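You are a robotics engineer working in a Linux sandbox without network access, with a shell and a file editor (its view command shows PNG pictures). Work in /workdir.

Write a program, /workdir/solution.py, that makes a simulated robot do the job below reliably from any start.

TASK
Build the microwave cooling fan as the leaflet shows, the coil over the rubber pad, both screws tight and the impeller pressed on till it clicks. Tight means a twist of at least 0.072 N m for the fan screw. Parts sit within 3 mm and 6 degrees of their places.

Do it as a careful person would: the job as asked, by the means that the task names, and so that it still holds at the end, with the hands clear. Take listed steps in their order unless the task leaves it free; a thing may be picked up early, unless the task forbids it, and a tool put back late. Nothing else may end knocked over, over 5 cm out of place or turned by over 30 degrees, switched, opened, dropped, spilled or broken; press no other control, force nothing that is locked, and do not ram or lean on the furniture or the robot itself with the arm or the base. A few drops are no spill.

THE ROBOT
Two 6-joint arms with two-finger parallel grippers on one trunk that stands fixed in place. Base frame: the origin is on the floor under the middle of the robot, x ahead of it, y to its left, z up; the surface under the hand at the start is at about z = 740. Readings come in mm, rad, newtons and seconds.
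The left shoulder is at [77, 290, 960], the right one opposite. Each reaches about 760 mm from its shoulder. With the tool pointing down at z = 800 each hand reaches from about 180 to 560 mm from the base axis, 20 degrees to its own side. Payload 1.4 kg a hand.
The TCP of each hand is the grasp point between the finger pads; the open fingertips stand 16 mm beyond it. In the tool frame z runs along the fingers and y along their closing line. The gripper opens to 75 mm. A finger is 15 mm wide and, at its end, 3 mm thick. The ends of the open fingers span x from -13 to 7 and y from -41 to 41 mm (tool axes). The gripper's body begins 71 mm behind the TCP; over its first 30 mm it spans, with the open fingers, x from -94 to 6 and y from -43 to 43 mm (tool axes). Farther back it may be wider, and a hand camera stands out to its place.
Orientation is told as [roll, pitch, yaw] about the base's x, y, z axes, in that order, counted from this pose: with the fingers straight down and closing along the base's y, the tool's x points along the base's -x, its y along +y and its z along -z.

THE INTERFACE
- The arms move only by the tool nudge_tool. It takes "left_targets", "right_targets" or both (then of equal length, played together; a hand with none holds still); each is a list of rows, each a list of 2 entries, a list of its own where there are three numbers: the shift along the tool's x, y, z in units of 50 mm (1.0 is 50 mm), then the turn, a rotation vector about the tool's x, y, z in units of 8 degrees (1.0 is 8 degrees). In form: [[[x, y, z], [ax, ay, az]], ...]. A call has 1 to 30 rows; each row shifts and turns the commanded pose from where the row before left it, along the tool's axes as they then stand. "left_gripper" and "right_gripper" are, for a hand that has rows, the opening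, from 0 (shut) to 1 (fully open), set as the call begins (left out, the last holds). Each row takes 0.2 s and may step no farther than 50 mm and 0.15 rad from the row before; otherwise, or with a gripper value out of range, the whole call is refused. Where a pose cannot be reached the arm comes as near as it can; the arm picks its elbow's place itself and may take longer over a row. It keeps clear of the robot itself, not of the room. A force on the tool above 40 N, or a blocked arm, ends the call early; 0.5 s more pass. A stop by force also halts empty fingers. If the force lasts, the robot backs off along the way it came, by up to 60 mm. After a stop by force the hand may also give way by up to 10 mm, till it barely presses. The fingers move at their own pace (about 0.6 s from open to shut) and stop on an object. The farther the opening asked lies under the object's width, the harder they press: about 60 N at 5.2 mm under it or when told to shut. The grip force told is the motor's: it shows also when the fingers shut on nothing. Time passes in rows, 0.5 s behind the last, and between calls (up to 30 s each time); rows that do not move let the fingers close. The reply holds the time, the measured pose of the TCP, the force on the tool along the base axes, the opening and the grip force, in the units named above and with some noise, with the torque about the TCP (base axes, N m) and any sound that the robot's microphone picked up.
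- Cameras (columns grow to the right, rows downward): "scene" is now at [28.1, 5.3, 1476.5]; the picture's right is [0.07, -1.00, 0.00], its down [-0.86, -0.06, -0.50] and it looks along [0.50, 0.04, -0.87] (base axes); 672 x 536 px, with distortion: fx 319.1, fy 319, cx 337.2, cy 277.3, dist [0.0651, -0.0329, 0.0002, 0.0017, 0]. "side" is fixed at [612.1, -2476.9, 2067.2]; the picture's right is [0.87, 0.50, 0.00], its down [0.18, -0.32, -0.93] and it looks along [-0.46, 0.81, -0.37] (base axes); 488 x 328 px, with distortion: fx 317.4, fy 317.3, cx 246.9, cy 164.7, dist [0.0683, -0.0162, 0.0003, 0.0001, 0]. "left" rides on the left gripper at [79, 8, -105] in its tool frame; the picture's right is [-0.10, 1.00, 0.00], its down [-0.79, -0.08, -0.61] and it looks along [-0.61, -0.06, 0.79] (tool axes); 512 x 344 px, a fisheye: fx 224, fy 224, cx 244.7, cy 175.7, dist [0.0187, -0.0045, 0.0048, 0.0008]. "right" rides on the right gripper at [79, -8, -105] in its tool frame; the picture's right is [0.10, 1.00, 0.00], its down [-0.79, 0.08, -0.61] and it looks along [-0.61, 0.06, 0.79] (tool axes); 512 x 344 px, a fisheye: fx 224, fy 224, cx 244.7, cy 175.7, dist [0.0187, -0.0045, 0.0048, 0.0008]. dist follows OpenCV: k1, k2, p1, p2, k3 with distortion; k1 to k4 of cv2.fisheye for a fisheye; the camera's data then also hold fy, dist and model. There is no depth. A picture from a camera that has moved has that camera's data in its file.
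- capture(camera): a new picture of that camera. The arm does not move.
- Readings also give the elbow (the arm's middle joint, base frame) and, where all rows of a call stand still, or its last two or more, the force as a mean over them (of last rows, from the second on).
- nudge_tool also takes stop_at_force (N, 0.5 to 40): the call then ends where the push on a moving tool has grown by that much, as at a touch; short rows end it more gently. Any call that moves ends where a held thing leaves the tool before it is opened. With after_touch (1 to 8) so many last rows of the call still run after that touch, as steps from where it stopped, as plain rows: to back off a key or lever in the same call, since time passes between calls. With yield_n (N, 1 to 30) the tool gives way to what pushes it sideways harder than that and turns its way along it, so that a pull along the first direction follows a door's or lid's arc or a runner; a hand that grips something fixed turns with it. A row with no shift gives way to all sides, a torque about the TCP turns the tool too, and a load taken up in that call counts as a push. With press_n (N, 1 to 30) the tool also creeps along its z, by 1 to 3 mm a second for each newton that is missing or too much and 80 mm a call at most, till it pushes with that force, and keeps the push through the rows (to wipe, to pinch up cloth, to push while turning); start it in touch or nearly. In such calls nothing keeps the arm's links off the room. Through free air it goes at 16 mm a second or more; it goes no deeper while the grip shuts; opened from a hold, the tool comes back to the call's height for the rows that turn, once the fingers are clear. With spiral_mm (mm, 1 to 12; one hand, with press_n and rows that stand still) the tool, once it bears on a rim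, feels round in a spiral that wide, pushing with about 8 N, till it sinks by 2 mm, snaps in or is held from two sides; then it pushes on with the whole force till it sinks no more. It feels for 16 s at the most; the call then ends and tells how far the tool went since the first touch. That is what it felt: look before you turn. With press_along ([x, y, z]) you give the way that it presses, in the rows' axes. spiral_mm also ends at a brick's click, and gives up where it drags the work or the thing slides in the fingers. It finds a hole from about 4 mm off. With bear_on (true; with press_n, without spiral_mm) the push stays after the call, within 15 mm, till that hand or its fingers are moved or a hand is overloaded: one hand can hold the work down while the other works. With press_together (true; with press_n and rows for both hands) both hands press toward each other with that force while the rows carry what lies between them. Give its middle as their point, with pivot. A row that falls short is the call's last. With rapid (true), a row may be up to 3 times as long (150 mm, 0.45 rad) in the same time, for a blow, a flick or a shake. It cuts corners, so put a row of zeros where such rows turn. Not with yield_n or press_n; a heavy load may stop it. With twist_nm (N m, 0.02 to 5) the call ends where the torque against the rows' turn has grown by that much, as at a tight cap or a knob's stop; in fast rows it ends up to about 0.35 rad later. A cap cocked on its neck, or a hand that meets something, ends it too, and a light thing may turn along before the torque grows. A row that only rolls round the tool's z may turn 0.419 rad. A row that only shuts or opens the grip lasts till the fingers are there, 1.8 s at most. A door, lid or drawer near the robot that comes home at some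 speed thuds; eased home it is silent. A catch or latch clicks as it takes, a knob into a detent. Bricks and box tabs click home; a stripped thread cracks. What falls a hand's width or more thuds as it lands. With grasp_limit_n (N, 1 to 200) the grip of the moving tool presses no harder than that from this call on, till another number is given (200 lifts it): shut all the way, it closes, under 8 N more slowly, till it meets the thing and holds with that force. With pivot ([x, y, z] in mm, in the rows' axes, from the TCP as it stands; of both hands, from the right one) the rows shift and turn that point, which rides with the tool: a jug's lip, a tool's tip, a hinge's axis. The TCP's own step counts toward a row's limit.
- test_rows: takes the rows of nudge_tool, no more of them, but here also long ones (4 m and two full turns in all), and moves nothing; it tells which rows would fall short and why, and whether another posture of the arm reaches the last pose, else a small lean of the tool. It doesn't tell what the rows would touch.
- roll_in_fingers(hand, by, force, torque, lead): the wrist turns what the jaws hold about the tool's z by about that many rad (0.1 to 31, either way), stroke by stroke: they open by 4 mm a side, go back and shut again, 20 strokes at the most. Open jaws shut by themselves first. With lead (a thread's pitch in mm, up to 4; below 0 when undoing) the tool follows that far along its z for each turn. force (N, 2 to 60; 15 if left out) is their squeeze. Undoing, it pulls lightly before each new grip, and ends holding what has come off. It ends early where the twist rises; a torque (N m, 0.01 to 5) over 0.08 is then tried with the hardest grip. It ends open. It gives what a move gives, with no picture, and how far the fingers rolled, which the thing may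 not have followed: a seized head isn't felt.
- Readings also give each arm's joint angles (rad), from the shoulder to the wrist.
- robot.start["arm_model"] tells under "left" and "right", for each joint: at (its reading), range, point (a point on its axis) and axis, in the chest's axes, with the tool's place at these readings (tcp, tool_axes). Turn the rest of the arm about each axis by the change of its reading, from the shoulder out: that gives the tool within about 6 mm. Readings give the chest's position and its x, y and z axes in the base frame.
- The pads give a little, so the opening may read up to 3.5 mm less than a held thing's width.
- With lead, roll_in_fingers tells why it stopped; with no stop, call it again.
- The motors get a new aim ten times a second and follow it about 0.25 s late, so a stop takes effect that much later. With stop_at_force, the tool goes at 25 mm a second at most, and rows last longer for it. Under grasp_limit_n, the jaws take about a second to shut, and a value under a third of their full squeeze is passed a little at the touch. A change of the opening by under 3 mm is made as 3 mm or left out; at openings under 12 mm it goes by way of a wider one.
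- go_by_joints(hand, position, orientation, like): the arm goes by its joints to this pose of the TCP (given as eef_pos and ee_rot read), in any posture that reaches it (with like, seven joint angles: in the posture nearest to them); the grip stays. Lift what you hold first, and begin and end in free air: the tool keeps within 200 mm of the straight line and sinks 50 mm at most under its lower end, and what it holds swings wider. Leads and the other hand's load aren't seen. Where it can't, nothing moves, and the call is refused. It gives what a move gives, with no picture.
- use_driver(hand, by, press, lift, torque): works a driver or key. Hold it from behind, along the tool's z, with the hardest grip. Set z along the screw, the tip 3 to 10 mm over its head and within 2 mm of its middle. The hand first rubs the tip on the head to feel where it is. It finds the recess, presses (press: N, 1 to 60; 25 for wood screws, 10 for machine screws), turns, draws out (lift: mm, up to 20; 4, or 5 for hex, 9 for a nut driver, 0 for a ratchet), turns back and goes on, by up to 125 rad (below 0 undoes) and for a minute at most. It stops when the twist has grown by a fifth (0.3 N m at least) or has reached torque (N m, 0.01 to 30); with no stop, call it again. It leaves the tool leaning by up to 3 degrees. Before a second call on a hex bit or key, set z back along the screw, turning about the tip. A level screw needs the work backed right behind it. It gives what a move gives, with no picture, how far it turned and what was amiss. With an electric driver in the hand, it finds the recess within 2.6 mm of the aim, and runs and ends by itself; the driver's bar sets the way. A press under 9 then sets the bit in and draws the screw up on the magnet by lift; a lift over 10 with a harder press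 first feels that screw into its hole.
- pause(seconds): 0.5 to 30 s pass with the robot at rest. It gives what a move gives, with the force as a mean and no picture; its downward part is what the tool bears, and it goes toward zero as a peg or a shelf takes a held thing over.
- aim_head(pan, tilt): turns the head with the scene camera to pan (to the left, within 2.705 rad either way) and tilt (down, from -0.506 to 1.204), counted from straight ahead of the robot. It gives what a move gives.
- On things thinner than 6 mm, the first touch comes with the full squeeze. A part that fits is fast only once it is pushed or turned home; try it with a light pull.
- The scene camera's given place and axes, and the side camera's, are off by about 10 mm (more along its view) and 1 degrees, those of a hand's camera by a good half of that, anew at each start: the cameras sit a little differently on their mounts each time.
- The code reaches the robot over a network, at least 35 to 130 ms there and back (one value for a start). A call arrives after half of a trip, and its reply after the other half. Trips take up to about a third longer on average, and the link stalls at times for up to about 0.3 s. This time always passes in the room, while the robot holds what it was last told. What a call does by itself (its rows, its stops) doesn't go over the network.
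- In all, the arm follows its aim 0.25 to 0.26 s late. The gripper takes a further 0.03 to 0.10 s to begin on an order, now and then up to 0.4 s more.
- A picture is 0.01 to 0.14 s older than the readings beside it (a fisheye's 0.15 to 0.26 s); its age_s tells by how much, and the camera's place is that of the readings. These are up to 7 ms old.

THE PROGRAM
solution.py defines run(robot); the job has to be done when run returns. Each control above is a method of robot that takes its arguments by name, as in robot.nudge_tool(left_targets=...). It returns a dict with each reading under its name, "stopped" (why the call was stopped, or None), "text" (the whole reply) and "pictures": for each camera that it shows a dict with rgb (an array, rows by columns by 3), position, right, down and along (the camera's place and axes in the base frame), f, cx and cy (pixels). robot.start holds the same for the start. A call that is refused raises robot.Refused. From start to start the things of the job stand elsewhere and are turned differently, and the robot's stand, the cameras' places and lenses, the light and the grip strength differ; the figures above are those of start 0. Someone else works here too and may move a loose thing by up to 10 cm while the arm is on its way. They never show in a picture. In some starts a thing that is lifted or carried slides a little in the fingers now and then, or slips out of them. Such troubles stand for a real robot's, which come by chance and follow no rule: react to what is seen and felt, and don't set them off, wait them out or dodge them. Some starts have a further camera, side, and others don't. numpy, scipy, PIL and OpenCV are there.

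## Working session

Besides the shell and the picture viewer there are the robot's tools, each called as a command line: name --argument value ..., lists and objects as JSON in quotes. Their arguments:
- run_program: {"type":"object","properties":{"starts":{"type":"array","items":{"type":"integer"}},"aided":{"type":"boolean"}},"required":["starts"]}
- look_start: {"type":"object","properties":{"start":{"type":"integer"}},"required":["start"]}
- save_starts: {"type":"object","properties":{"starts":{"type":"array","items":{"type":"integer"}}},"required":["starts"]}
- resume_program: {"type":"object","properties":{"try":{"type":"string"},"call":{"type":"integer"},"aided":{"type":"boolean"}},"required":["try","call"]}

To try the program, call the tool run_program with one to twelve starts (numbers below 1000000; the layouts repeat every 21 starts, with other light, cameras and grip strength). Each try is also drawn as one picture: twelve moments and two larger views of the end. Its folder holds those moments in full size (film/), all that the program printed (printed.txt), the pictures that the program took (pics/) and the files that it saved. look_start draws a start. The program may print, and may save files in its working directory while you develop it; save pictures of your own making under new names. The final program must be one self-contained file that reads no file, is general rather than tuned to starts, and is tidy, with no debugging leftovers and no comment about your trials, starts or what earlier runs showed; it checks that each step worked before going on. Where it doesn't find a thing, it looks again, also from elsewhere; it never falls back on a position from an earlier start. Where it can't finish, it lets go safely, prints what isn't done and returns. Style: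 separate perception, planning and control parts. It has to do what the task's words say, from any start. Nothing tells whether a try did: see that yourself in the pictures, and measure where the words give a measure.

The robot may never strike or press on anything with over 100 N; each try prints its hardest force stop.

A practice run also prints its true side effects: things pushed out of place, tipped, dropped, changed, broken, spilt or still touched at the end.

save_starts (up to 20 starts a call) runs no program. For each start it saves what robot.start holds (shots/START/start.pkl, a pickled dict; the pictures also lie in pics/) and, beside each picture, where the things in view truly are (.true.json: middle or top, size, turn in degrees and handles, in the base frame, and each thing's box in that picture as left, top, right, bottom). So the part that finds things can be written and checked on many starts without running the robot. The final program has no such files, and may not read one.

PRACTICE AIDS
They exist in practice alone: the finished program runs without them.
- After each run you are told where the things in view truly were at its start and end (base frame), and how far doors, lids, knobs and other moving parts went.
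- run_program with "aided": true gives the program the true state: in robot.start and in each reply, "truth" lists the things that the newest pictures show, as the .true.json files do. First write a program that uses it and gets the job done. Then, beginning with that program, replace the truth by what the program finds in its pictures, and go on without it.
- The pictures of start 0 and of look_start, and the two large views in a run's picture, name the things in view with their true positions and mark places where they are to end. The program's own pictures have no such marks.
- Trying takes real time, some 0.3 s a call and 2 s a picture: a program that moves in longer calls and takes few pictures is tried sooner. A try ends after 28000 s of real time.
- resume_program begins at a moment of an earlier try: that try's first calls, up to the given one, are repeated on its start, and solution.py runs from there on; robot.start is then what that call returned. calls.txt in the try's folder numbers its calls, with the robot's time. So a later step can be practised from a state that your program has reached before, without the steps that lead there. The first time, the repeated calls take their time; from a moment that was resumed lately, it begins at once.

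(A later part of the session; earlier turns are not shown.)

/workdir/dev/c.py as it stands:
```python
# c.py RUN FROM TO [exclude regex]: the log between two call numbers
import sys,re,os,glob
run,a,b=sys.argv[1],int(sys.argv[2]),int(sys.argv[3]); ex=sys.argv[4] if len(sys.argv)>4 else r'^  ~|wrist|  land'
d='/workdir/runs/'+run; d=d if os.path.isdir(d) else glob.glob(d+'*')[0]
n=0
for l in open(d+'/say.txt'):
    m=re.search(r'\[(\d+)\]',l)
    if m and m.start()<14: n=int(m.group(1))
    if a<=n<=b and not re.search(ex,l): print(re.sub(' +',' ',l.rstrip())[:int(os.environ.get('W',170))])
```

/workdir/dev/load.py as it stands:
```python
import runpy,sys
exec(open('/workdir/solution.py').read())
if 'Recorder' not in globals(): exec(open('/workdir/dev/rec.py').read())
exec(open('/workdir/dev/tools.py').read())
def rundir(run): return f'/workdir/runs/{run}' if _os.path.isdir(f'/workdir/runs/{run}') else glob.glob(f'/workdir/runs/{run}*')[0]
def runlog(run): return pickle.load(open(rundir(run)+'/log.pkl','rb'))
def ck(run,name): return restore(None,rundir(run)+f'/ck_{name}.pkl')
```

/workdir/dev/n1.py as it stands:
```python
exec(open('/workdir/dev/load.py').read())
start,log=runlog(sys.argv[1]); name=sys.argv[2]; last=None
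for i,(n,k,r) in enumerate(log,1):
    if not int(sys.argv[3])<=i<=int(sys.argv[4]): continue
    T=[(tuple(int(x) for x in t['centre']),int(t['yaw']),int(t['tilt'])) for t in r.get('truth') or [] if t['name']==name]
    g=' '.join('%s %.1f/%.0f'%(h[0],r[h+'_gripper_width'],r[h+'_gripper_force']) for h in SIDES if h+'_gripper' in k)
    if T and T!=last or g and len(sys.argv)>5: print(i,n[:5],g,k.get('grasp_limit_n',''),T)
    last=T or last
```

```bash
cd /workdir && cat src/50_plan.py
```

```text
# ======================================================================
# Planning: free space
# ======================================================================

class Relief:
    """The heights of all that stands on the bench, to keep the hands clear of it."""

    # Grades of clearance: the room (mm) round the fingers and round the hand's casing.
    GRADES = ((1.5, 5.0), (3.0, 8.0), (5.0, 12.0), (8.0, 16.0))
    PENALTY = np.array([np.inf, 3.0, 1.2, 0.3, 0.0])

    def __init__(self, things, clutter, vacated=None):
        self.heights = clutter.copy()
        for thing in things:
            points = apply(thing.frame, thing.part.shape.skin)
            np.maximum.at(self.heights, BENCH.cells(points), points[:, 2].astype(np.float32))
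        if vacated is not None:
            footprint = np.zeros(BENCH.size, np.uint8)
            cells = BENCH.cells(apply(vacated.frame, vacated.part.shape.skin))
            footprint[cells] = 1
            self.heights[footprint > 0] = 0

    @lru_cache(maxsize=12)
    def widened(self, room):
        return cv2.dilate(self.heights, BENCH.disc(room + 0.6))

    def clears(self, points, room, headroom=0.25):
        """Whether points have this room beside them, and a share of it under them."""
        return (points[..., 2] > self.widened(room)[BENCH.cells(points)] + headroom * room).all(-1)

    def grade(self, tools, opening):
        """From 0, where the hand would hit something, to 4, where it has ample room."""
        fingers, casing = apply(tools, Hand.finger_points(round(opening))), apply(tools, Hand.casing_points())
        above = casing[..., 2].min(-1) - TABLE_Z
        return sum(self.clears(fingers, near) & self.clears(casing, far, 0.8) & (above > far) for near, far in self.GRADES)


SHOULDER = np.eye(6)[1]
FOLDED = (-0.14, 2.06, 1.12, np.pi / 2, 0.0)


def joint_line(start, end):
    return np.linspace(start, end, 3 + int(np.abs(end - start).max() / 0.05))


def straight(calibration, start, end):
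    """Joint angles along a straight line of the hand, or None where it is out of reach."""
    twist = to_twist(inverse(start) @ end)
    shares = np.linspace(0, 1, 3 + int(max(norm(twist[:3]), 300 * norm(twist[3:])) / 8))
    path, margins = calibration.joints(np.array([blend(start, end, share) for share in shares]))
    return path if margins.min() > 0.01 else None


def raised(calibration, tool, height):
    """The pose this much higher: straight up as far as that is in easy reach, and the rest by the shoulder."""
    shares = np.linspace(1, 0, 9)
    joints, margins = calibration.joints(np.array([moved(tool, share * height * UP) for share in shares]))
    k = np.argmax(margins >= min(margins[-1], 0.07))
    return calibration.tool(joints[k] + SHOULDER * (1 - shares[k]) * height / calibration.kinematics.jacobian(joints[k])[2, 1])


def plan_transit(calibration, relief, start, end, opening, load=None):
    """A way from one posture to another that keeps the hand and its load over everything, or else the highest way."""
    def is_free(path, grade, room):
        tools = moved(calibration.tool(path), -0.8 * (room - 2) * UP)
        points = apply(tools, Hand.finger_points(round(opening))[::9] if load is None else load.points)
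        return (calibration.kinematics.margin(path).min() > least_margin and relief.grade(tools, opening).min() >= grade
                and relief.clears(points, room).all() and points[..., 2].min() > TABLE_Z + room)

    def ways(detour):
        for first, second in sorted(itertools.product((0.0, 0.08, 0.16, 0.28, 0.45), repeat=2), key=sum):
            stops = [start, start - first * SHOULDER, *detour, end - second * SHOULDER, end]
            up, *across, down = (joint_line(*pair) for pair in zip(stops, stops[1:]))
            yield up, np.vstack(across), down

    least_margin = min(0.015, *calibration.kinematics.margin(np.array([start, end]))) - 0.008
    folded = [np.r_[np.clip(q[0], -0.9, 0.9), FOLDED] for q in (start, end)]
    for (grade, room), detour in itertools.product(((4, 14.0), (2, 8.0), (1, 2.0)), ([], folded)):
        for up, across, down in ways(detour):
            if is_free(across, grade, room) and (grade == 1 or is_free(np.vstack([up[1:], down[:-1]]), 1, 2.0)):
                return np.vstack([up, across, down])
    say('    NO FREE WAY') #DBG
    return np.vstack(max(ways(folded), key=lambda way: np.minimum(calibration.kinematics.margin(way[1]), 0).sum() * 1e3
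                         + calibration.tool(way[1])[:, 2, 3].min()))


def plan_view(arm, target, relief, distance, earlier=()):
    """A posture in which the camera looks at the target, as unlike the earlier postures as may be; or None."""
    tools = (turn(2, HEADINGS)[:, None] @ turn(1, np.arange(-1.0, 0.4, 0.15)) @ TOOL_DOWN).reshape(-1, 4, 4)
    sight = unit(np.array([-0.2, 0.0, 1.0]))
    tools[:, :3, 3] = target - apply(tools, arm.calibration.mount[:3, 3] + distance * sight)
    joints, margins = arm.calibration.joints(tools)
    costs = 2 + 2 * (tools[:, 2, :3] @ sight) + 0.1 * norm(joints - arm.joints) + 0.03 / np.maximum(margins, 0.01)
    if len(earlier):
        costs -= np.minimum(norm((joints[:, None] - earlier) * (2, 1, 1, 1, 1, 0.5)).min(1), 1.5)
    usable = (margins > 0.08) & (Hand.lowest(tools, Hand.FULL_OPENING) > TABLE_Z + 35)
    if usable.any():
        usable[usable] = relief.grade(moved(tools[usable], -20 * UP), Hand.FULL_OPENING) == 4
    return joints[usable][costs[usable].argmin()] if usable.any() else None


# ======================================================================
# Planning: grasps
# ======================================================================

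@dataclass
class Grasp:
    """How a hand takes a thing: the thing's pose in the tool's frame, and how wide the fingers come."""

    arm: object
    thing: Thing
    grip: Grip
    in_hand: np.ndarray
    on_table: bool = False
    askew: float = 0.0
    opening: float = 0.0
    cost: float = 0.0

    @property
    def tool(self):
        return self.thing.frame @ inverse(self.in_hand)

    @property
    def bend(self):
        return self.arm.kinematics.bend(self.arm.calibration.joints(self.tool)[0])

    @property
    def span(self):
        """How wide the thing is between the open fingers."""
        points = apply(self.in_hand, self.thing.part.shape.skin)
        return 2 * np.abs(points[np.abs(points[:, 0]) < 10, 1]).max() if self.askew else self.grip.width

    @property
    def held(self):
        """The thing's pose in the tool's frame once the fingers are shut."""
        return self.grip.squared(self.in_hand) if self.askew else self.in_hand


@dataclass
class Transfer:
    """A grasp and the pose to which it brings the thing: into its slot, or to a better place on the table.

    A grasp without a grip drags the thing there.
    """

    grasp: Grasp
    goal: np.ndarray
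    cost: float
    relay: bool = False


PITCHES = np.r_[-0.8, -0.76, np.arange(-0.7, 0.75, 0.1)]
MOST_TILT = 0.83
PICK_HOVER = 32.0
PLACE_HOVER = 20.0
RELEASE_ROOM = 7.0
DRAG = 45.0
HAUL = 96.0
SCREWING_REACH = 495.0
HANDY_SPOT = np.array([340.0, 0.0])


def closing_lines(frame, grip, rough):
    """The ways in which the pads may close."""
    if grip.axis is None:
        lines = np.c_[np.cos(HEADINGS), np.sin(HEADINGS)] @ frame[:3, :2].T
    else:
        lines = frame[:3, grip.axis] * np.array([[1]] if grip.one_way and not rough else [[1], [-1]])
    return lines[np.abs(lines[:, 2]) < 0.45]


def list_grasps(arm, thing, rough):
    grasps = []
    for grip in thing.part.grips:
        for askew, line in itertools.product(lattice(0.25, grip.swivel * rough)[:, 0], closing_lines(thing.frame, grip, rough)):
            line = apply(turn(2, askew), line)
            down = unit(line * line[2] - UP)
            point = thing.middle if askew else apply(thing.frame, grip.point)
            tools = pose(np.c_[np.cross(line, down), line, down], point) @ turn(1, PITCHES) @ shift(*-Hand.PAD)
            depths = TABLE_Z - Hand.lowest(tools, grip.width)
            grasps += [Grasp(arm, thing, grip, inverse(moved(tool, depth * UP * (depth > -2))) @ thing.frame, depth > -2, askew)
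                       for tool, depth in zip(tools, depths)]
    return grasps


def posture_cost(arm, tools, rise, precise=False):
    """What speaks against these poses of the hand, each with the line above it; infinite if out of reach."""
    joints, margins = arm.calibration.joints(tools)
    above, margins_above = arm.calibration.joints(moved(tools, rise * UP))
    margins = np.minimum(margins, margins_above)
    tilt = np.arccos(np.clip(-tools[..., 2, 2], -1, 1))
    stretch = np.maximum(1 - np.minimum(arm.kinematics.bend(joints), arm.kinematics.bend(above)) / 0.7, 0)
    wrung = np.maximum(np.abs(joints[..., 5]) - 1.6, 0)
    costs = 0.04 / np.maximum(margins, 0.025) + tilt ** 2 + (16 if precise else 4) * stretch ** 2 + 20 * wrung ** 2 + mishap_cost(arm, joints)
    return np.where(margins > 0.025, costs, np.inf), joints


def mishap_cost(arm, joints):
    """Grows for postures like those in which something has gone wrong."""
    return sum(2.5 * np.exp(-norm((joints - mishap) / (0.15, 0.3, 0.5, 0.4, 0.4, 0.6)) ** 2) for mishap in arm.mishaps)


def usable_grasps(arm, thing, relief, rough=False):
    """The grasps that this arm reaches, each with the opening that leaves most room."""
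    usable = []
    for (grip, askew), group in itertools.groupby(list_grasps(arm, thing, rough), lambda grasp: (grasp.grip, grasp.askew)):
        grasps = list(group)
        tools = thing.frame @ inverse(np.array([grasp.in_hand for grasp in grasps]))
        costs = posture_cost(arm, tools, PICK_HOVER)[0] + grip.cost + abs(askew)
        if thing.part is SCREW:
            rays = unit(thing.middle - (tools @ arm.calibration.mount)[:, :3, 3])
            costs += 6 * np.maximum(np.abs(rays @ thing.frame[:3, 2]) - 0.5, 0) + 4 * bool(askew)
        near = np.flatnonzero(np.isfinite(costs))
        if len(near):
            openings = np.minimum(grasps[0].span + np.array([22, 15, 10]), Hand.FULL_OPENING)
            penalties = np.array([Relief.PENALTY[relief.grade(moved(tools[near], 2 * UP), opening)] for opening in openings])
            usable += [replace(grasps[i], opening=openings[each.argmin()], cost=costs[i] + each.min())
                       for i, each in zip(near, penalties.T) if np.isfinite(each.min())]
    return usable


def plan_transfer(grasps, goals, relief, rise, goal_costs=0.0, precise=False):
    """The best pair of a grasp, all being by one arm, and a goal pose of the thing; or None."""
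    if not grasps:
        return None
    tools = goals @ inverse(np.array([grasp.held for grasp in grasps]))[:, None]
    costs, joints = posture_cost(grasps[0].arm, tools, rise, precise)
    costs += np.array([grasp.cost for grasp in grasps])[:, None] + goal_costs
    if precise:
        tilts = np.arccos(np.clip(-tools[..., 2, 2], -1, 1))
        steep = np.maximum(tilts - 0.45, 0) * (grasps[0].thing.part is not SCREW)
        costs += np.where(tilts < MOST_TILT, 0.6 * np.cos(joints[..., 5]) ** 2 + 18 * steep ** 2, np.inf)
    widths = np.array([grasp.grip.width for grasp in grasps])
    best = Transfer(None, None, np.inf)
    order = np.argsort(costs, axis=None)[:3000]
    for batch in np.array_split(order, 1 + len(order) // 100):
        rows, columns = np.unravel_index(batch, costs.shape)
        totals = costs[rows, columns]
        if not totals[0] < best.cost:
            break
        for width in set(widths[rows[np.isfinite(totals)]]):
            same = (widths[rows] == width) & np.isfinite(totals)
            opening = min(width + RELEASE_ROOM, Hand.FULL_OPENING)
            grades = relief.grade(moved(tools[rows[same], columns[same]], 4 * UP), opening)
            totals[same] += Relief.PENALTY[grades] * (0.6 if precise else 1)
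        k = totals.argmin()
        if totals[k] < best.cost:
            best = Transfer(grasps[rows[k]], goals[columns[k]], totals[k])
    return best if best.grasp else None


def plan_fitting(grasps, slot, bench, relief):
    """The best way to bring a thing straight into its slot, or None."""
    angles = np.arange(0, 2 * np.pi - 0.01, slot.part.period) if slot.part.keyed else HEADINGS
    rise = bench.top + PLACE_HOVER - slot.seat
    return plan_transfer(grasps, bench.base.frame @ slot.frame @ turn(2, angles), relief, rise, precise=True)


def free_spots(bench, relief, radius, count):
    """Roomy places on the bare table that both arms reach well."""
    centres = BENCH.centres()
    room = depth_inside(bench.bare & (relief.heights == 0)) - radius
    costs = norm(centres - HANDY_SPOT) / 120 - np.minimum(room, 45) / 15 + 100 * (room < 12)
    spots = []
    for _ in range(count):
        spots.append(centres[np.unravel_index(costs.argmin(), costs.shape)])
        costs[norm(centres - spots[-1]) < 110] = np.inf
    return spots


def lying(part, spot, yaw):
    """A part at rest on the table with its middle over this spot."""
    thing = Thing(part, planar(0, 0, yaw) @ part.rest)
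    return Thing(part, moved(thing.frame, np.r_[spot - thing.middle[:2], 0]))


def present_grasp(arm):
    return Grasp(arm, arm.load.at(arm.tool), arm.load.grip, arm.load.in_hand)


def plan_parking(arm, bench):
    """A pose on the bare table for the load of this arm, or else the place from which it was taken."""
    part, relief = arm.load.part, bench.relief()
    spots = free_spots(bench, relief, part.shape.ball[1], 3)
    goals = np.array([lying(part, spot, yaw).frame for spot in spots for yaw in HEADINGS])
    transfer = plan_transfer([present_grasp(arm)], goals, relief, PICK_HOVER)
    return transfer.goal if transfer else arm.load.origin


def plan_relay(grasp_sets, arms, bench, relief, slot):
    """The best way to set a thing down where it is easier to bring into its slot, or None."""
    part, goals, goal_costs = slot.part, [], []
    is_round = not part.keyed and lean(part.rest) < 1
    for spot in free_spots(bench, relief, part.shape.ball[1], 2):
        for index, yaw in enumerate(HEADINGS):
            thing = lying(part, spot, yaw)
            if index == 0 or not is_round:
                onward = cheapest(plan_fitting(usable_grasps(arm, thing, relief), slot, bench, relief) for arm in arms)
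            goals.append(thing.frame)
            goal_costs.append(2 * onward.cost if onward else 24.0)
    best = cheapest(plan_transfer(grasps, np.array(goals), relief, PICK_HOVER, np.array(goal_costs)) for grasps in grasp_sets)
    return best and replace(best, relay=True, cost=0.5 * best.cost + 0.7)


def plan_drag(arm, thing, relief):
    """The best way to pull a small thing nearer with the shut fingers, set down behind it; or None."""
    outward, skin = unit((thing.middle - arm.kinematics.root) * (1, 1, 0)), apply(thing.frame, thing.part.shape.skin)
    pulls = np.linspace(0, DRAG, 4)[:, None] * outward
    if thing.radius > 35 or not relief.clears(skin + UP - pulls[1:, None], 3.0).all():
        return None
    far_side = ((skin - thing.middle) @ outward).max()
    behind = planar(*(thing.middle + (far_side + 7) * outward)[:2], np.arctan2(outward[1], outward[0]))
    tools = behind @ turn(1, -np.arange(0.4, 1.0, 0.05))[:, None] @ turn(2, HEADINGS) @ TOOL_DOWN @ shift(0, 0, -Hand.TIP)
    tools = tools.reshape(-1, 4, 4)
    tools[:, 2, 3] += TABLE_Z - Hand.lowest(tools, 0)
    joints, margins = arm.calibration.joints(tools)
    grades = np.min([relief.grade(moved(tools, 2 * UP - pull), 0) for pull in pulls], 0)
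    costs = 0.1 / np.maximum(margins, 0.015) + tools[:, 2, 2] + Relief.PENALTY[grades] + mishap_cost(arm, joints)
    costs[margins < 0.015] = np.inf
    if np.isfinite(costs.min()):
        grasp = Grasp(arm, thing, None, inverse(tools[costs.argmin()]) @ thing.frame, on_table=True)
        return Transfer(grasp, moved(thing.frame, -pulls[-1]), costs.min(), relay=True)
    return None


def plan_gathering(arms, bench):
    """A drag for a part that is out of easy reach, or will be once the assembly has grown; or None."""
    for thing in bench.loose:
        relief = bench.foreseen(thing.part).relief(thing, lenient=True)
        grasps = (grasp for arm in arms for grasp in usable_grasps(arm, thing, relief, rough=True))
        if not any(grasp.cost < 4.5 and grasp.bend > (0.7 if thing.radius < 12 else 0.55) for grasp in grasps):
            transfer = cheapest(plan_drag(arm, thing, bench.relief(thing, lenient=True)) for arm in arms)
            if transfer:
                return transfer
    return None


def plan_haul(arms, bench):
    """A grasp on a bare post that draws the base nearer, if the hands would have to stretch for its screws; or None."""
    base, pulls, around = bench.base, lattice(6, HAUL, HAUL, 0), Relief(bench.loose, bench.clutter)
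    posts = apply(base.frame, [grip.point for grip in POST_GRIPS]) + pulls[:, None]
    distances = np.array([norm((posts - arm.kinematics.root)[..., :2]) for arm in arms])
    free = depth_inside(around.heights == 0)
    plate = apply(base.frame, lattice(0.125, 1, 1, 0) * (PLATE_X, PLATE_Y, 0))
    rooms = np.array([free[BENCH.cells(plate + share * pulls[:, None])].min(-1) for share in np.linspace(0, 1, 9)])
    costs = (np.maximum(distances.min(0).max(-1) - SCREWING_REACH, 0) + 0.1 * norm(pulls)
             + 1.5 * np.maximum(np.minimum(rooms[0], 28) - rooms[-1], 0))
    costs[(rooms.min(0) < np.minimum(rooms[0], 10)) | (norm(pulls) > HAUL)] = np.inf
    best, stay = costs.argmin(), norm(pulls).argmin()
    if costs[best] > costs[stay] - 15:
        return None
    relief, goals = Relief(bench.things[1:], bench.clutter), moved(base.frame, pulls[best])[None]
    return cheapest(plan_transfer([grasp for grasp in usable_grasps(arm, base, relief) if grasp.grip is POST_GRIPS[nearer]],
                                  goals, around, PICK_HOVER) for arm, nearer in zip(arms, distances[:, stay].argmin(-1)))


def plan_clearing(arms, bench, thing, reach):
    """The best way to move aside a heavier loose part that lies within this reach of a thing, or None."""
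    points = apply(thing.frame, thing.part.shape.skin[::5])
    for other in bench.loose:
        if other.part.mass > thing.part.mass and other.part.shape.distance(apply(inverse(other.frame), points)).min() < reach:
            relief, slot = bench.relief(other, lenient=True), next(slot for slot in LEAFLET if slot.part is other.part)
            transfer = plan_relay([usable_grasps(arm, other, relief, rough=True) for arm in arms], arms, bench, relief, slot)
            if transfer:
                return transfer
    return None


def plan_taking(arms, bench, things, slot, detours):
    """The best way to bring one of these things into the slot, or to a better place unless it has had its detours; or None."""
    options = []
    for lenient, relay in itertools.product((False, True), repeat=2):
        for thing in things:
            relief = bench.relief(thing, lenient)
            sets = [usable_grasps(arm, thing, relief, rough=relay) for arm in arms]
            best = (plan_relay(sets, arms, bench, relief, slot) if relay and any(sets) else
                    cheapest(plan_fitting(grasps, slot, bench, relief) for grasps in sets))
            options.append(best and replace(best, cost=best.cost + lenient + 1.5 * detours * relay))
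        if cheapest(options) and cheapest(options).cost < 2.2 + 1.5 * relay + lenient:
            break
    return cheapest(options)


def plan_fetch(arms, bench, slot, detours):
    """The best next move toward filling a slot, or None. What lies on the part is moved off it first."""
    things = [thing for thing in bench.loose if thing.part is slot.part]
    return (cheapest(plan_clearing(arms, bench, thing, 1.0) for thing in things)
            or plan_taking(arms, bench, things, slot, detours)
            or cheapest(plan_drag(arm, thing, bench.relief(thing, lenient=True)) for arm in arms for thing in things)
            or cheapest(plan_clearing(arms, bench, thing, 50.0) for thing in things))


def cheapest(transfers):
    return min(filter(None, transfers), key=lambda transfer: transfer.cost, default=None)


def least_seen(arm, bench, pictures):
    """The place on this arm's side of the bench where one more picture adds most."""
    centres = BENCH.centres()
    sharpness = np.sqrt(BENCH.fuse(pictures, [picture.clear for picture in pictures], BARE, 1)[1])
    table = (cv2.blur(bench.bare.astype(np.float32), (41, 41)) > 0.4) & (norm(centres - bench.base.middle[:2]) < 440)
    own = table & (centres[..., 1] * np.sign(arm.kinematics.root[1]) > -20)
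    gain = cv2.blur(own * np.maximum(1 - sharpness, 0) ** 2, (111, 111))
    gain[~own | (norm(centres - arm.kinematics.root[:2]) > 640)] = 0
    return np.r_[centres[np.unravel_index(gain.argmax(), gain.shape)], TABLE_Z]
```

```bash
cd /workdir && W=170 python dev/c.py 029_start354 80 106 | cut -c1-200 | head -70; python dev/n1.py 029_start354 'rotor' 85 100 1 2>&1 | head -30 | cut -c1-200
```

```text
 tow [80] force 4.1 [-2.93 6.75 -0.43] [ 6. -2. -22.] strain [ 49. -63. 12. 3. -41. 18.] [5.5, -9.4, -1.7] [([541.0, 30.0, 776.0], 177.0, 0)]
 tow [81] force 4.5 [-4.15 9.08 0.12] [ -0. -6. -25.] strain [ 51. -63. 8. 10. -51. 19.] [7.7, -11.1, -2.7] [([540.0, 31.0, 776.0], 176.0, 1)]
 tow [82] force 5.0 [-4.08 10.2 0.68] [-10. -11. -24.] strain [ 53. -63. 2. 22. -66. 22.] [8.0, -10.4, -2.5] [([540.0, 32.0, 777.0], 175.0, 1)]
 tow [83] force 5.7 [-4.79 11.23 -0.01] [ -7. -9. -35.] strain [ 59. -68. 0. 23. -79. 16.] [4.2, -10.0, -3.5] [([539.0, 33.0, 777.0], 174.0, 1)]
 tow [84] force 6.3 [-5.16 12.23 0.18] [ -5. -8. -39.] strain [ 63. -75. 5. 20. -91. 14.] [7.6, -10.9, -4.5] [([539.0, 34.0, 777.0], 173.0, 1)]
 tow [85] force 7.0 [-5.62 13.7 0.34] [ -5. -6. -40.] strain [ 66. -79. 5. 19. -103. 15.] [6.4, -11.2, -3.9] [([538.0, 35.0, 777.0], 173.0, 1)]
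 tow [86] force 7.7 [-3.49 23.87 -0.02] [ 3. 2. -31.] strain [ 54. -85. 8. 6. -113. 11.] [6.0, -9.4, -4.4] [([540.0, 45.0, 777.0], 172.0, 1)]
 tow [87] force 7.3 [-4.5 30.73 -0.18] [ 9. 5. -31.] strain [ 62. -83. 11. -4. -100. 16.] [7.0, -9.9, -3.6] [([539.0, 51.0, 776.0], 170.0, 1)]
 tow [88] force 7.3 [-6.72 39.59 -0.45] [ 15. 9. -30.] strain [ 61. -80. 5. -16. -98. 15.] [4.9, -9.1, -3.7] [([536.0, 59.0, 776.0], 167.0, 0)]
 tow [89] force 7.0 [-8.2 48.4 -0.45] [ 16. 9. -28.] strain [ 60. -79. 5. -31. -95. 17.] [6.7, -9.0, -4.2] [([534.0, 66.0, 776.0], 163.0, 0)]
 tow [90] force 6.8 [-10. 58.79 -0.19] [ 19. 19. -19.] strain [ 56. -81. 11. -61. -92. 23.] [3.7, -7.5, -3.8] [([531.0, 74.0, 776.0], 157.0, 0)]
 tow [91] force 6.4 [-10.26 60.17 0.3 ] [ 5. 13. -18.] strain [ 66. -55. 8. -56. -89. 37.] [2.7, -9.0, -1.3] [([530.0, 76.0, 777.0], 156.0, 1)]
 tow [92] force 7.0 [-10.02 60.27 0.32] [ 4. 14. -17.] strain [ 71. -56. 3. -61. -101. 42.] [1.1, -9.4, -2.0] [([530.0, 76.0, 777.0], 156.0, 1)]
 tow [93] force 7.9 [-10.14 66.35 0.07] [ 9. 21. -27.] strain [ 66. -58. -4. -72. -121. 26.] [1.3, -6.3, -4.6] [([529.0, 81.0, 777.0], 153.0, 1)]
 tow [94] force 8.0 [-9.38 81.79 -0.5 ] [34. 35. -6.] strain [ 54. -41. -19. -108. -100. 29.] [-3.0, -4.9, -1.1] [([527.0, 94.0, 776.0], 143.0, 0)]
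 tow [95] force 6.9 [-8.38 83.76 -0.16] [24. 38. -3.] strain [ 62. -43. -10. -171. -68. 47.] [0.3, -7.3, 0.3] [([527.0, 96.0, 776.0], 142.0, 0)]
 tow [96] force 7.5 [-7.89 83.93 0.23] [14. 41. -3.] strain [ 63. -46. -18. -189. -82. 51.] [-2.5, -6.6, 1.2] [([527.0, 96.0, 777.0], 142.0, 1)]
 tow [97] force 8.3 [ 11.15 105.72 1.21] [ 33. -12. 6.] strain [ 26. -49. -29. -156. -69. 9.] [1.1, -2.4, -4.5] [([542.0, 114.0, 777.0], 128.0, 1)]
[101] TROUBLE the base is not where it was
 truth: base [541.0, 115.0, 776.0] 128.0 0
99 nudge l 30.4/0 200.0 []
```

```bash
cd /workdir && cat src/60_arm.py
```

```text
# ======================================================================
# Control: the arm
# ======================================================================

class Slack:
    """Learns how far each joint's command has to lead the joint: friction, sag and the load's weight."""

    STIFFNESS = np.array([80.0, 80.0, 80.0, 10.0, 10.0, 10.0])
    NOISE = np.array([2.5, 4.0, 5.0, 4.0, 2.0, 2.0]) * 1e-3

    def __init__(self, kinematics):
        self.kinematics = kinematics
        self.state = np.r_[0, -4, -2, 0, 0, 0, 10, 27, 18, 22, 20, 19, 0] * 1e-3
        self.covariance = np.diag(np.r_[1.5, 4, 4, 3, 2, 2, 1.5, 3, 3, 3, 2, 2, 0] ** 2 * 1e-6)
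        self.rest = np.zeros(6)

    def _terms(self, q, sense):
        weight = 9.81e-3 * self.kinematics.jacobian(q)[2] / self.STIFFNESS
        friction = np.ones(6)
        friction[1] += 0.06 * (self.kinematics.gravity_torques(q)[1] - 8)
        return np.c_[np.eye(6), np.diag(sense * friction), weight]

    def lead(self, q, sense=0.0):
        return self._terms(q, sense) @ self.state + self.rest * (1 - np.abs(sense))

    def friction(self, q):
        return (self.lead(q, np.ones(6)) - self.lead(q, -np.ones(6))) / 2

    def learn_creep(self, creep):
        """The big joints were to stand still, but have crept this far."""
        self.rest[:3] = np.clip(self.rest[:3] - creep[:3], -0.016, 0.016)

    def learn(self, q, sense, lead):
        terms = self._terms(q, sense)[sense != 0]
        if len(terms):
            self.covariance[:6, :6] += np.diag((0.15 * self.NOISE) ** 2)
            spread = terms @ self.covariance @ terms.T + np.diag(self.NOISE[sense != 0] ** 2)
            bound = 2.5 * np.sqrt(np.diag(spread))
            gain = self.covariance @ terms.T @ np.linalg.inv(spread)
            self.state = self.state + gain @ np.clip(lead[sense != 0] - terms @ self.state, -bound, bound)
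            self.covariance = self.covariance - gain @ terms @ self.covariance

    def carry(self, mass):
        self.state[12] = mass
        self.covariance[12] = self.covariance[:, 12] = 0
        self.covariance[12, 12] = (0.3 * mass) ** 2


class Arm:
    """Moves one hand along paths of true poses."""

    ROW_MM, ROW_RAD, MOST_ROWS = 50.0, np.radians(8), 30
    LONGEST_MM, LONGEST_RAD = 48.0, 0.145
    SMALLEST_MOVE, MOST_STRAIN, HARDEST_TOW = 0.002, 0.14, 9.0
    TRIM_NOISE = np.array([0, 0, 0, 4.0, 1.8, 3.0]) * 1e-3
    LASH = np.array([1.5, 0.01, 0.01, 0.5, 0.8, 0.7]) * 1e-3
    WIND_UP = np.array([0.15, 0.05, 0.06, 0.06, 0.08, 0.07])

    def __init__(self, robot, side):
        self.robot, self.side = robot, side
        self.kinematics = Kinematics(side, robot.start)
        self.slack = Slack(self.kinematics)
        self.trim_lead, self.trims = np.array([0, 0, 0, 2.5, -1.3, -5.0]) * 1e-3, np.zeros(6)
        self.in_step = False
        self.heard = ""
        self.load = None
        self.anchor = None
        self.mishaps = []
        self.aim = self._pose_in(robot.start)
        self.motors, self.sense = self.kinematics.solve(self.aim), np.zeros(6)
        self._read(robot.start)
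        view = robot.start["pictures"][side]
        axes = Rotation.from_matrix(np.array([view["right"], view["down"], view["along"]]).T).as_matrix()
        self.calibration = Calibration(self.kinematics, inverse(self.aim) @ pose(axes, view["position"]))

    @property
    def tool(self):
        return self.calibration.tool(self.joints)

    @property
    def lowest(self):
        """The height of the fingertips."""
        return Hand.lowest(self.tool, self.opening)

    @property
    def has_heard_click(self):
        return "snap" in self.heard or "click" in self.heard

    def _pose_in(self, reply):
        axes = Rotation.from_euler("xyz", reply[self.side + "_ee_rot"]).as_matrix()
        return pose(axes, reply[self.side + "_eef_pos"]) @ TOOL_DOWN

    def _read(self, reply):
        self.reply = reply
        self.opening = reply[self.side + "_gripper_width"]
        self.squeeze = reply[self.side + "_gripper_force"] #DBG
        self.moment = reply[self.side + "_moment"][2]
        angles = self.kinematics.own_angles(np.array(reply[self.side + "_joint angles"])[Kinematics.REAL_JOINTS])
        motors = self.kinematics.refine(angles, self._pose_in(reply))
        self.sense = np.clip(self.sense + (motors - self.motors) / self.LASH, -1, 1)
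        self.motors = motors
        strain = np.clip(self.kinematics.solve(self.aim) - motors, -0.08, 0.08)
        self.joints = motors - self.LASH * self.sense - self.WIND_UP * strain
        if self.anchor is not None:
            self.slack.rest[:3] = np.clip(self.anchor - self.joints[:3], -0.03, 0.03)

    @contextlib.contextmanager
    def anchored(self):
        """Keeps the command of the big joints where they are now, however they creep while the wrist works."""
        rest, self.anchor = self.slack.rest.copy(), self.joints[:3].copy()
        try:
            yield
        finally:
            self.slack.rest, self.anchor = rest, None

    def photograph(self):
        return Picture(self.robot.capture(camera=self.side)["pictures"][self.side], self)

    def rows(self, aims, stretch):
        rows = []
        for aim in aims:
            twist = to_twist(inverse(self.aim) @ aim)
            count = int(max(norm(twist[:3]) / self.LONGEST_MM, norm(twist[3:]) / self.LONGEST_RAD) / stretch) + 1
            for stop in [blend(self.aim, aim, (i + 1) / count) for i in range(count)]:
                twist = to_twist(inverse(self.aim) @ stop)
                rows.append([(twist[:3] / self.ROW_MM).tolist(), (twist[3:] / self.ROW_RAD).tolist()])
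                self.aim = stop
        return rows

    def command(self, joint_rows, opening=None, **options):
        """Sends joint commands, one for each row."""
        rows = self.rows(self.kinematics.forward(self.kinematics.within_limits(np.array(joint_rows))),
                         3 if options.get("rapid") else 1)
        if opening is not None:
            options[self.side + "_gripper"] = float(np.clip(opening / Hand.FULL_OPENING, 0, 1))
        for first in range(0, len(rows), self.MOST_ROWS):
            reply = self.robot.nudge_tool(**{self.side + "_targets": rows[first:first + self.MOST_ROWS]}, **options)
            self.heard += reply["text"]
            stopped = str(reply["stopped"] or "")
            if stopped:
                self.aim = self._pose_in(reply)
            self.in_step &= not stopped and "out of reach" not in reply["text"]
            self._read(reply)
            if "left the tool" in stopped or self.load and self.opening < self.load.least_opening:
                raise Slipped(f"the {self.side} hand has lost its hold")
            if stopped:
                raise Stopped(f"the {self.side} arm was stopped: {stopped}")

    def resynchronise(self):
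        """Gives an absolute command, so that the commanded pose is known. The hand must be in free air."""
        if not self.in_step:
            aim = self.kinematics.forward(self.joints)
            angles = Rotation.from_matrix((aim @ TOOL_DOWN)[:3, :3]).as_euler("xyz")
            try:
                reply = self.robot.go_by_joints(hand=self.side, position=aim[:3, 3].tolist(), orientation=angles.tolist())
            except self.robot.Refused:
                return
            self.aim, self.in_step = aim, True
            self._read(reply)

    def _timed(self, path, speed):
        """Joint positions along a path, one for each row, slower toward both its ends."""
        tools = self.kinematics.forward(path)
        turns = norm(rotation_vector(tools[:-1, :3, :3].swapaxes(1, 2) @ tools[1:, :3, :3]))
        along = np.r_[0, np.cumsum(np.maximum(norm(np.diff(tools[:, :3, 3], axis=0)), 330 * turns))]
        marks = np.linspace(0, along[-1], 200)
        speeds = np.minimum(speed, np.minimum(45 + 3.5 * marks, 18 + 4 * marks[::-1]))
        times = np.r_[0, np.cumsum(np.diff(marks) / speeds[1:])]
        stops = np.interp(np.linspace(0, times[-1], 2 + int(times[-1] / 0.2))[1:], times, marks)
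        return np.stack([np.interp(stops, along, angles) for angles in path.T], -1)

    def follow(self, path, speed=225.0, press=0.0, free=True, wait=0, **options):
        """Follows a path of joint angles, leading each joint by its friction.

        The hand first waits for some rows, and at the end the shoulder pushes on downward by press (mm).
        """
        reached, sense, travelled = self.joints, np.zeros(6), np.zeros(6)
        commands = []
        for q in self._timed(np.vstack([reached, path]), speed):
            way = np.where(np.abs(q - reached) > self.SMALLEST_MOVE, np.sign(q - reached), sense)
            step = np.where(way * (q - reached) > 0, q - reached, 0)
            reached, travelled, sense = reached + step, np.where(way == sense, travelled, 0) + step, way
            commands.append(reached + self.slack.lead(q, sense))
        first = np.sign(np.round((commands[0] - self.joints - self.slack.lead(self.joints)) / 0.01))
        start = [self.joints + self.slack.lead(self.joints, share * first) for share in [0.0] * wait + [0.7]]
        end = [commands[-1], commands[-1], reached + self.slack.lead(reached)]
        if press:
            end = [commands[-1], commands[-1] + self._lowering(press / 2)] + [self._pressing(reached, press)] * 2
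        self.command(start + commands + end, **options)
        if free and not press and self.kinematics.bend(reached) > 0.45:
            self.slack.learn(reached, sense * (np.abs(travelled) > 0.012), commands[-1] - self.joints)

    def line_to(self, goal, start=None):
        start = self.tool if start is None else start
        path = straight(self.calibration, start, goal)
        if path is None:
            ends, margins = self.calibration.joints(np.array([start, goal]))
            if margins[1] < 0.005:
                raise Failed(f"the {self.side} arm does not reach there")
            return joint_line(*ends)
        return path

    def glide(self, *goals, speed=120.0, **options):
        """Goes in straight lines through these poses."""
        self.follow(np.vstack([self.line_to(goal, start) for start, goal in zip((None, *goals), goals)]), speed, **options)

    def land(self, *goals, speed=80.0, tolerance=3.5):
        """Glides, and comes anew from a little higher while it ends too far off."""
        target = apply(goals[-1], Hand.PAD)
        for attempt in range(3):
            self.glide(*goals, speed=speed)
            error = apply(self.tool, Hand.PAD) - target
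            say('     land', now(), error, 'bend %.2f'%self.kinematics.bend(self.joints)) #DBG
            if norm(error) < tolerance + 1.5 * attempt:
                return
            self.rise(10 - min(error[2], 5))
            goals = [moved(goals[-1], -0.6 * np.clip(error, -5, 5))]

    def sweep(self, path, opening=None, press=0.0, hasty=False):
        """Sets the fingers, then turns the wrist quickly along a path. The shoulder may press down meanwhile."""
        stops = np.vstack([self.joints, path[(len(path) - 1) % 3::3]])
        senses = np.clip(np.diff(stops, axis=0) * (0, 0, 0, 1, 1, 1) / self.SMALLEST_MOVE, -1, 1) + SHOULDER * bool(press)
        rows = [q + self.slack.lead(q, sense) + self._lowering(press) for q, sense in zip(stops[1:], senses)]
        start = np.r_[path[0, :3], self.joints[3:]]
        waiting = [start + self.slack.lead(start)] * (0 if opening is None else 1 if hasty else 3)
        self.command(waiting + rows + rows[-1:] * (not hasty), opening, rapid=True)

    def grip(self, opening, **options):
        """Shuts or opens the fingers, the arm's command staying as it is."""
        self.command([self.kinematics.solve(self.aim)], opening, **options)

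    def take(self, load):
        self.load = load
        self.slack.carry(load.part.mass)

    def release(self, opening):
        self.load = None
        self.ease()
        self.slack.carry(0.0)
        self.grip(min(opening, Hand.FULL_OPENING), grasp_limit_n=Hand.FULL_SQUEEZE)

    def rise(self, height, speed=120.0):
        """Goes straight up, or by the shoulder where that is out of reach."""
        path = straight(self.calibration, self.tool, raised(self.calibration, self.tool, height))
        self.follow(joint_line(self.joints, self.joints - self._lowering(height)) if path is None else path, speed, free=False)

    def _lowering(self, depth):
        """The turn of the shoulder that lowers the hand by this much."""
        return SHOULDER * depth / -self.kinematics.jacobian(self.joints)[2, 1]

    def _yielding(self, q, force):
        """How far the joints give under a force that the fingertips exert."""
        return self.kinematics.jacobian(q, apply(self.kinematics.forward(q), Hand.PAD))[:3].T @ force * 1e-3 / Slack.STIFFNESS

    def _pressing(self, q, depth):
        """The command that presses down by the shoulder while friction keeps the other joints still."""
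        lowering = self._lowering(depth)
        braced = self._yielding(q, -UP)
        bound = 0.6 * self.slack.friction(q)
        return q + self.slack.lead(q, SHOULDER) + lowering + np.clip(braced * lowering[1] / braced[1], -bound, bound) * (1 - SHOULDER)

    def _lowered_to(self, point, height):
        """The joint angles at which the shoulder alone has brought a point of the hand to this height."""
        q = self.joints
        for _ in range(3):
            place = apply(self.calibration.tool(q), point)
            q = q + SHOULDER * (height - place[2]) / self.calibration.jacobian(q, place)[2, 1]
        return q

    def hover_for(self, goal, gap):
        """The pose from which the shoulder alone lowers the hand to the goal."""
        q, _ = self.calibration.joints(goal)
        return self.calibration.tool(q + SHOULDER * gap / self.kinematics.jacobian(q)[2, 1])

    def trim(self, goal, point, tolerance, span=0.0, tries=3, level=False):
        """Corrects with the wrist where a point of the hand will come down, or where it is if it stays level.

        The span (mm) weighs the hand's turn. Returns how far (mm) it still misses.
        """
        target = apply(goal, point)
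        weights = np.array([1, 1, 0, 9, 9, span])
        for attempt in range(tries + 1):
            q = self.joints if level else self._lowered_to(point, target[2])
            tool = self.calibration.tool(q)
            error = weights * np.r_[target - apply(tool, point), rotation_vector(goal[:3, :3] @ tool[:3, :3].T)]
            miss = norm(error[[0, 1, 5]])
            if miss < tolerance * (1 + 0.25 * attempt) or attempt == tries:
                return miss
            effects = self.calibration.jacobian(q, target)
            effects = weights[:, None] * (effects - (not level) * np.outer(effects[:, 1], effects[2] / effects[2, 1]))
            steps = [np.linalg.solve(e.T @ e + np.diag([1, 1, 1, 1, 1, 60.0]), e.T @ error)
                     for e in (effects * np.r_[0, 0, 0, used] for used in itertools.product((0, 1), repeat=3))]
            self._step_wrist(min(steps[1:], key=lambda step: norm(error - effects @ step) ** 2 + 60 * step[5] ** 2
                                 + (norm(effects.T) ** 2) @ (self.TRIM_NOISE * (step != 0)) ** 2))

    def _step_wrist(self, step):
        """Lands wrist joints finely: each backs off, and then comes to its goal from the same side as ever."""
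        q, motors, used = self.joints, self.motors, 1.0 * (step != 0)
        back = q + step - 0.018 * used + self.slack.lead(q, -used)
        stroke = q + step + self.slack.lead(q, used) + self.trim_lead * used
        self.command([back] * (2 if np.abs(step).max() < 0.03 else 3) + [stroke] * 3 + [q + step + self.slack.lead(q)])
        say('     wrist', now(), self.side, (step*1e3).round()[3:], 'short', ((q+step-self.joints)*used*1e3).round(1)[3:], 'lead', ((self.trim_lead+self.slack.lead(q,used))*1e3).round()[3:], 'creep', ((self.motors-motors)*1e3).round(1)[:3], 'rest', (self.slack.rest*1e3).round()[:3]) #DBG
        if self.anchor is None:
            self.slack.learn_creep(self.motors - motors)
            self.trims += used
            lesson = used * np.clip(q + step - self.joints, -0.012, 0.012) / np.clip(self.trims + 0.5, 1, 4)
            self.trim_lead = np.clip(self.trim_lead + lesson, -0.008, 0.014)

    def dip(self, point, height, press, opening=None):
        """Lowers a point of the hand to this height by the shoulder alone, and presses on by some mm."""
        q, end = self.joints, self._pressing(self._lowered_to(point, height), press)
        start = q + self.slack.lead(q, SHOULDER)
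        self.command([start + share * (end - start) for share in (0.15, 0.45, 0.75, 1, 1)], opening)
        if self.anchor is not None:
            self.anchor[1], self.slack.rest[1] = self.joints[1], 0.0

    def rub(self, strength=3.0):
        """Keeps pressing while it pushes sideways all round, ever harder, till the part finds its guide."""
        pressing = self.kinematics.solve(self.aim)
        angles, forces = np.arange(14) * 1.87, np.linspace(1.2, strength, 14)
        self.command([pressing + self._yielding(self.joints, force * np.array([np.cos(a), np.sin(a), 0])) * (1, 0, 1, 1, 1, 6)
                      for a, force in zip(angles, forces)] + [pressing])

    def push(self, force, rows=5):
        """Presses down with this force (N), aslant only as far as the wrist would be overstrained otherwise."""
        q, start = self.joints, self.kinematics.solve(self.aim)
        yielding, sideways = self._yielding(q, -force * UP), np.array([self._yielding(q, way) for way in np.eye(3)[:2]]).T
        excess = (yielding - np.clip(yielding, -self.MOST_STRAIN, self.MOST_STRAIN))[3:5]
        yielding -= sideways @ np.linalg.lstsq(sideways[3:5], excess, rcond=0.2)[0]
        end = q + self.slack.lead(q, np.clip(yielding / self.slack.friction(q), -1, 1) * (SHOULDER + 0.5 * (1 - SHOULDER))) + yielding
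        self.command(np.linspace(start, end, rows + 1)[1:])

    def tow(self, pull):
        """Draws what is gripped over the table, taking part of its weight, with as much force as makes it slide."""
        start, force = self.tool, 2.0
        for _ in range(25):
            before = self.tool
            left = (pull + (start - before)[:3, 3]) * (1, 1, 0)
            if left @ unit(pull) < 4:
                return
            here, ahead = self.calibration.joints(np.array([moved(start, pull - left + lead * unit(left)) for lead in (0, 8)]))[0]
            end = (ahead + self.slack.lead(ahead, np.clip((ahead - here) / 0.004, -1, 1))
                   + self._yielding(ahead, force * (unit(left) + UP)))
            self.command(np.linspace(self.kinematics.solve(self.aim), end, 4)[1:])
            say('    tow', now(), 'force %.1f'%force, (self.tool-start)[:3,3], (rotation_vector(self.tool[:3,:3]@start[:3,:3].T)*1e3).round(), 'strain', ((end-self.joints)*1e3).round(), self.reply[self.side+'_ft_force'], [(t['centre'],t['yaw'],t['tilt']) for t in self.robot.truth or [] if t['name']=='fan base']) #DBG
            force = np.clip(force + 0.12 * (7 - norm((self.tool - before)[:3, 3])), 0, self.HARDEST_TOW)

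    def ease(self, rows=2):
        """Takes the strain off the arm where it is."""
        self.command(np.linspace(self.kinematics.solve(self.aim), self.joints + self.slack.lead(self.joints), rows + 1)[1:])
```

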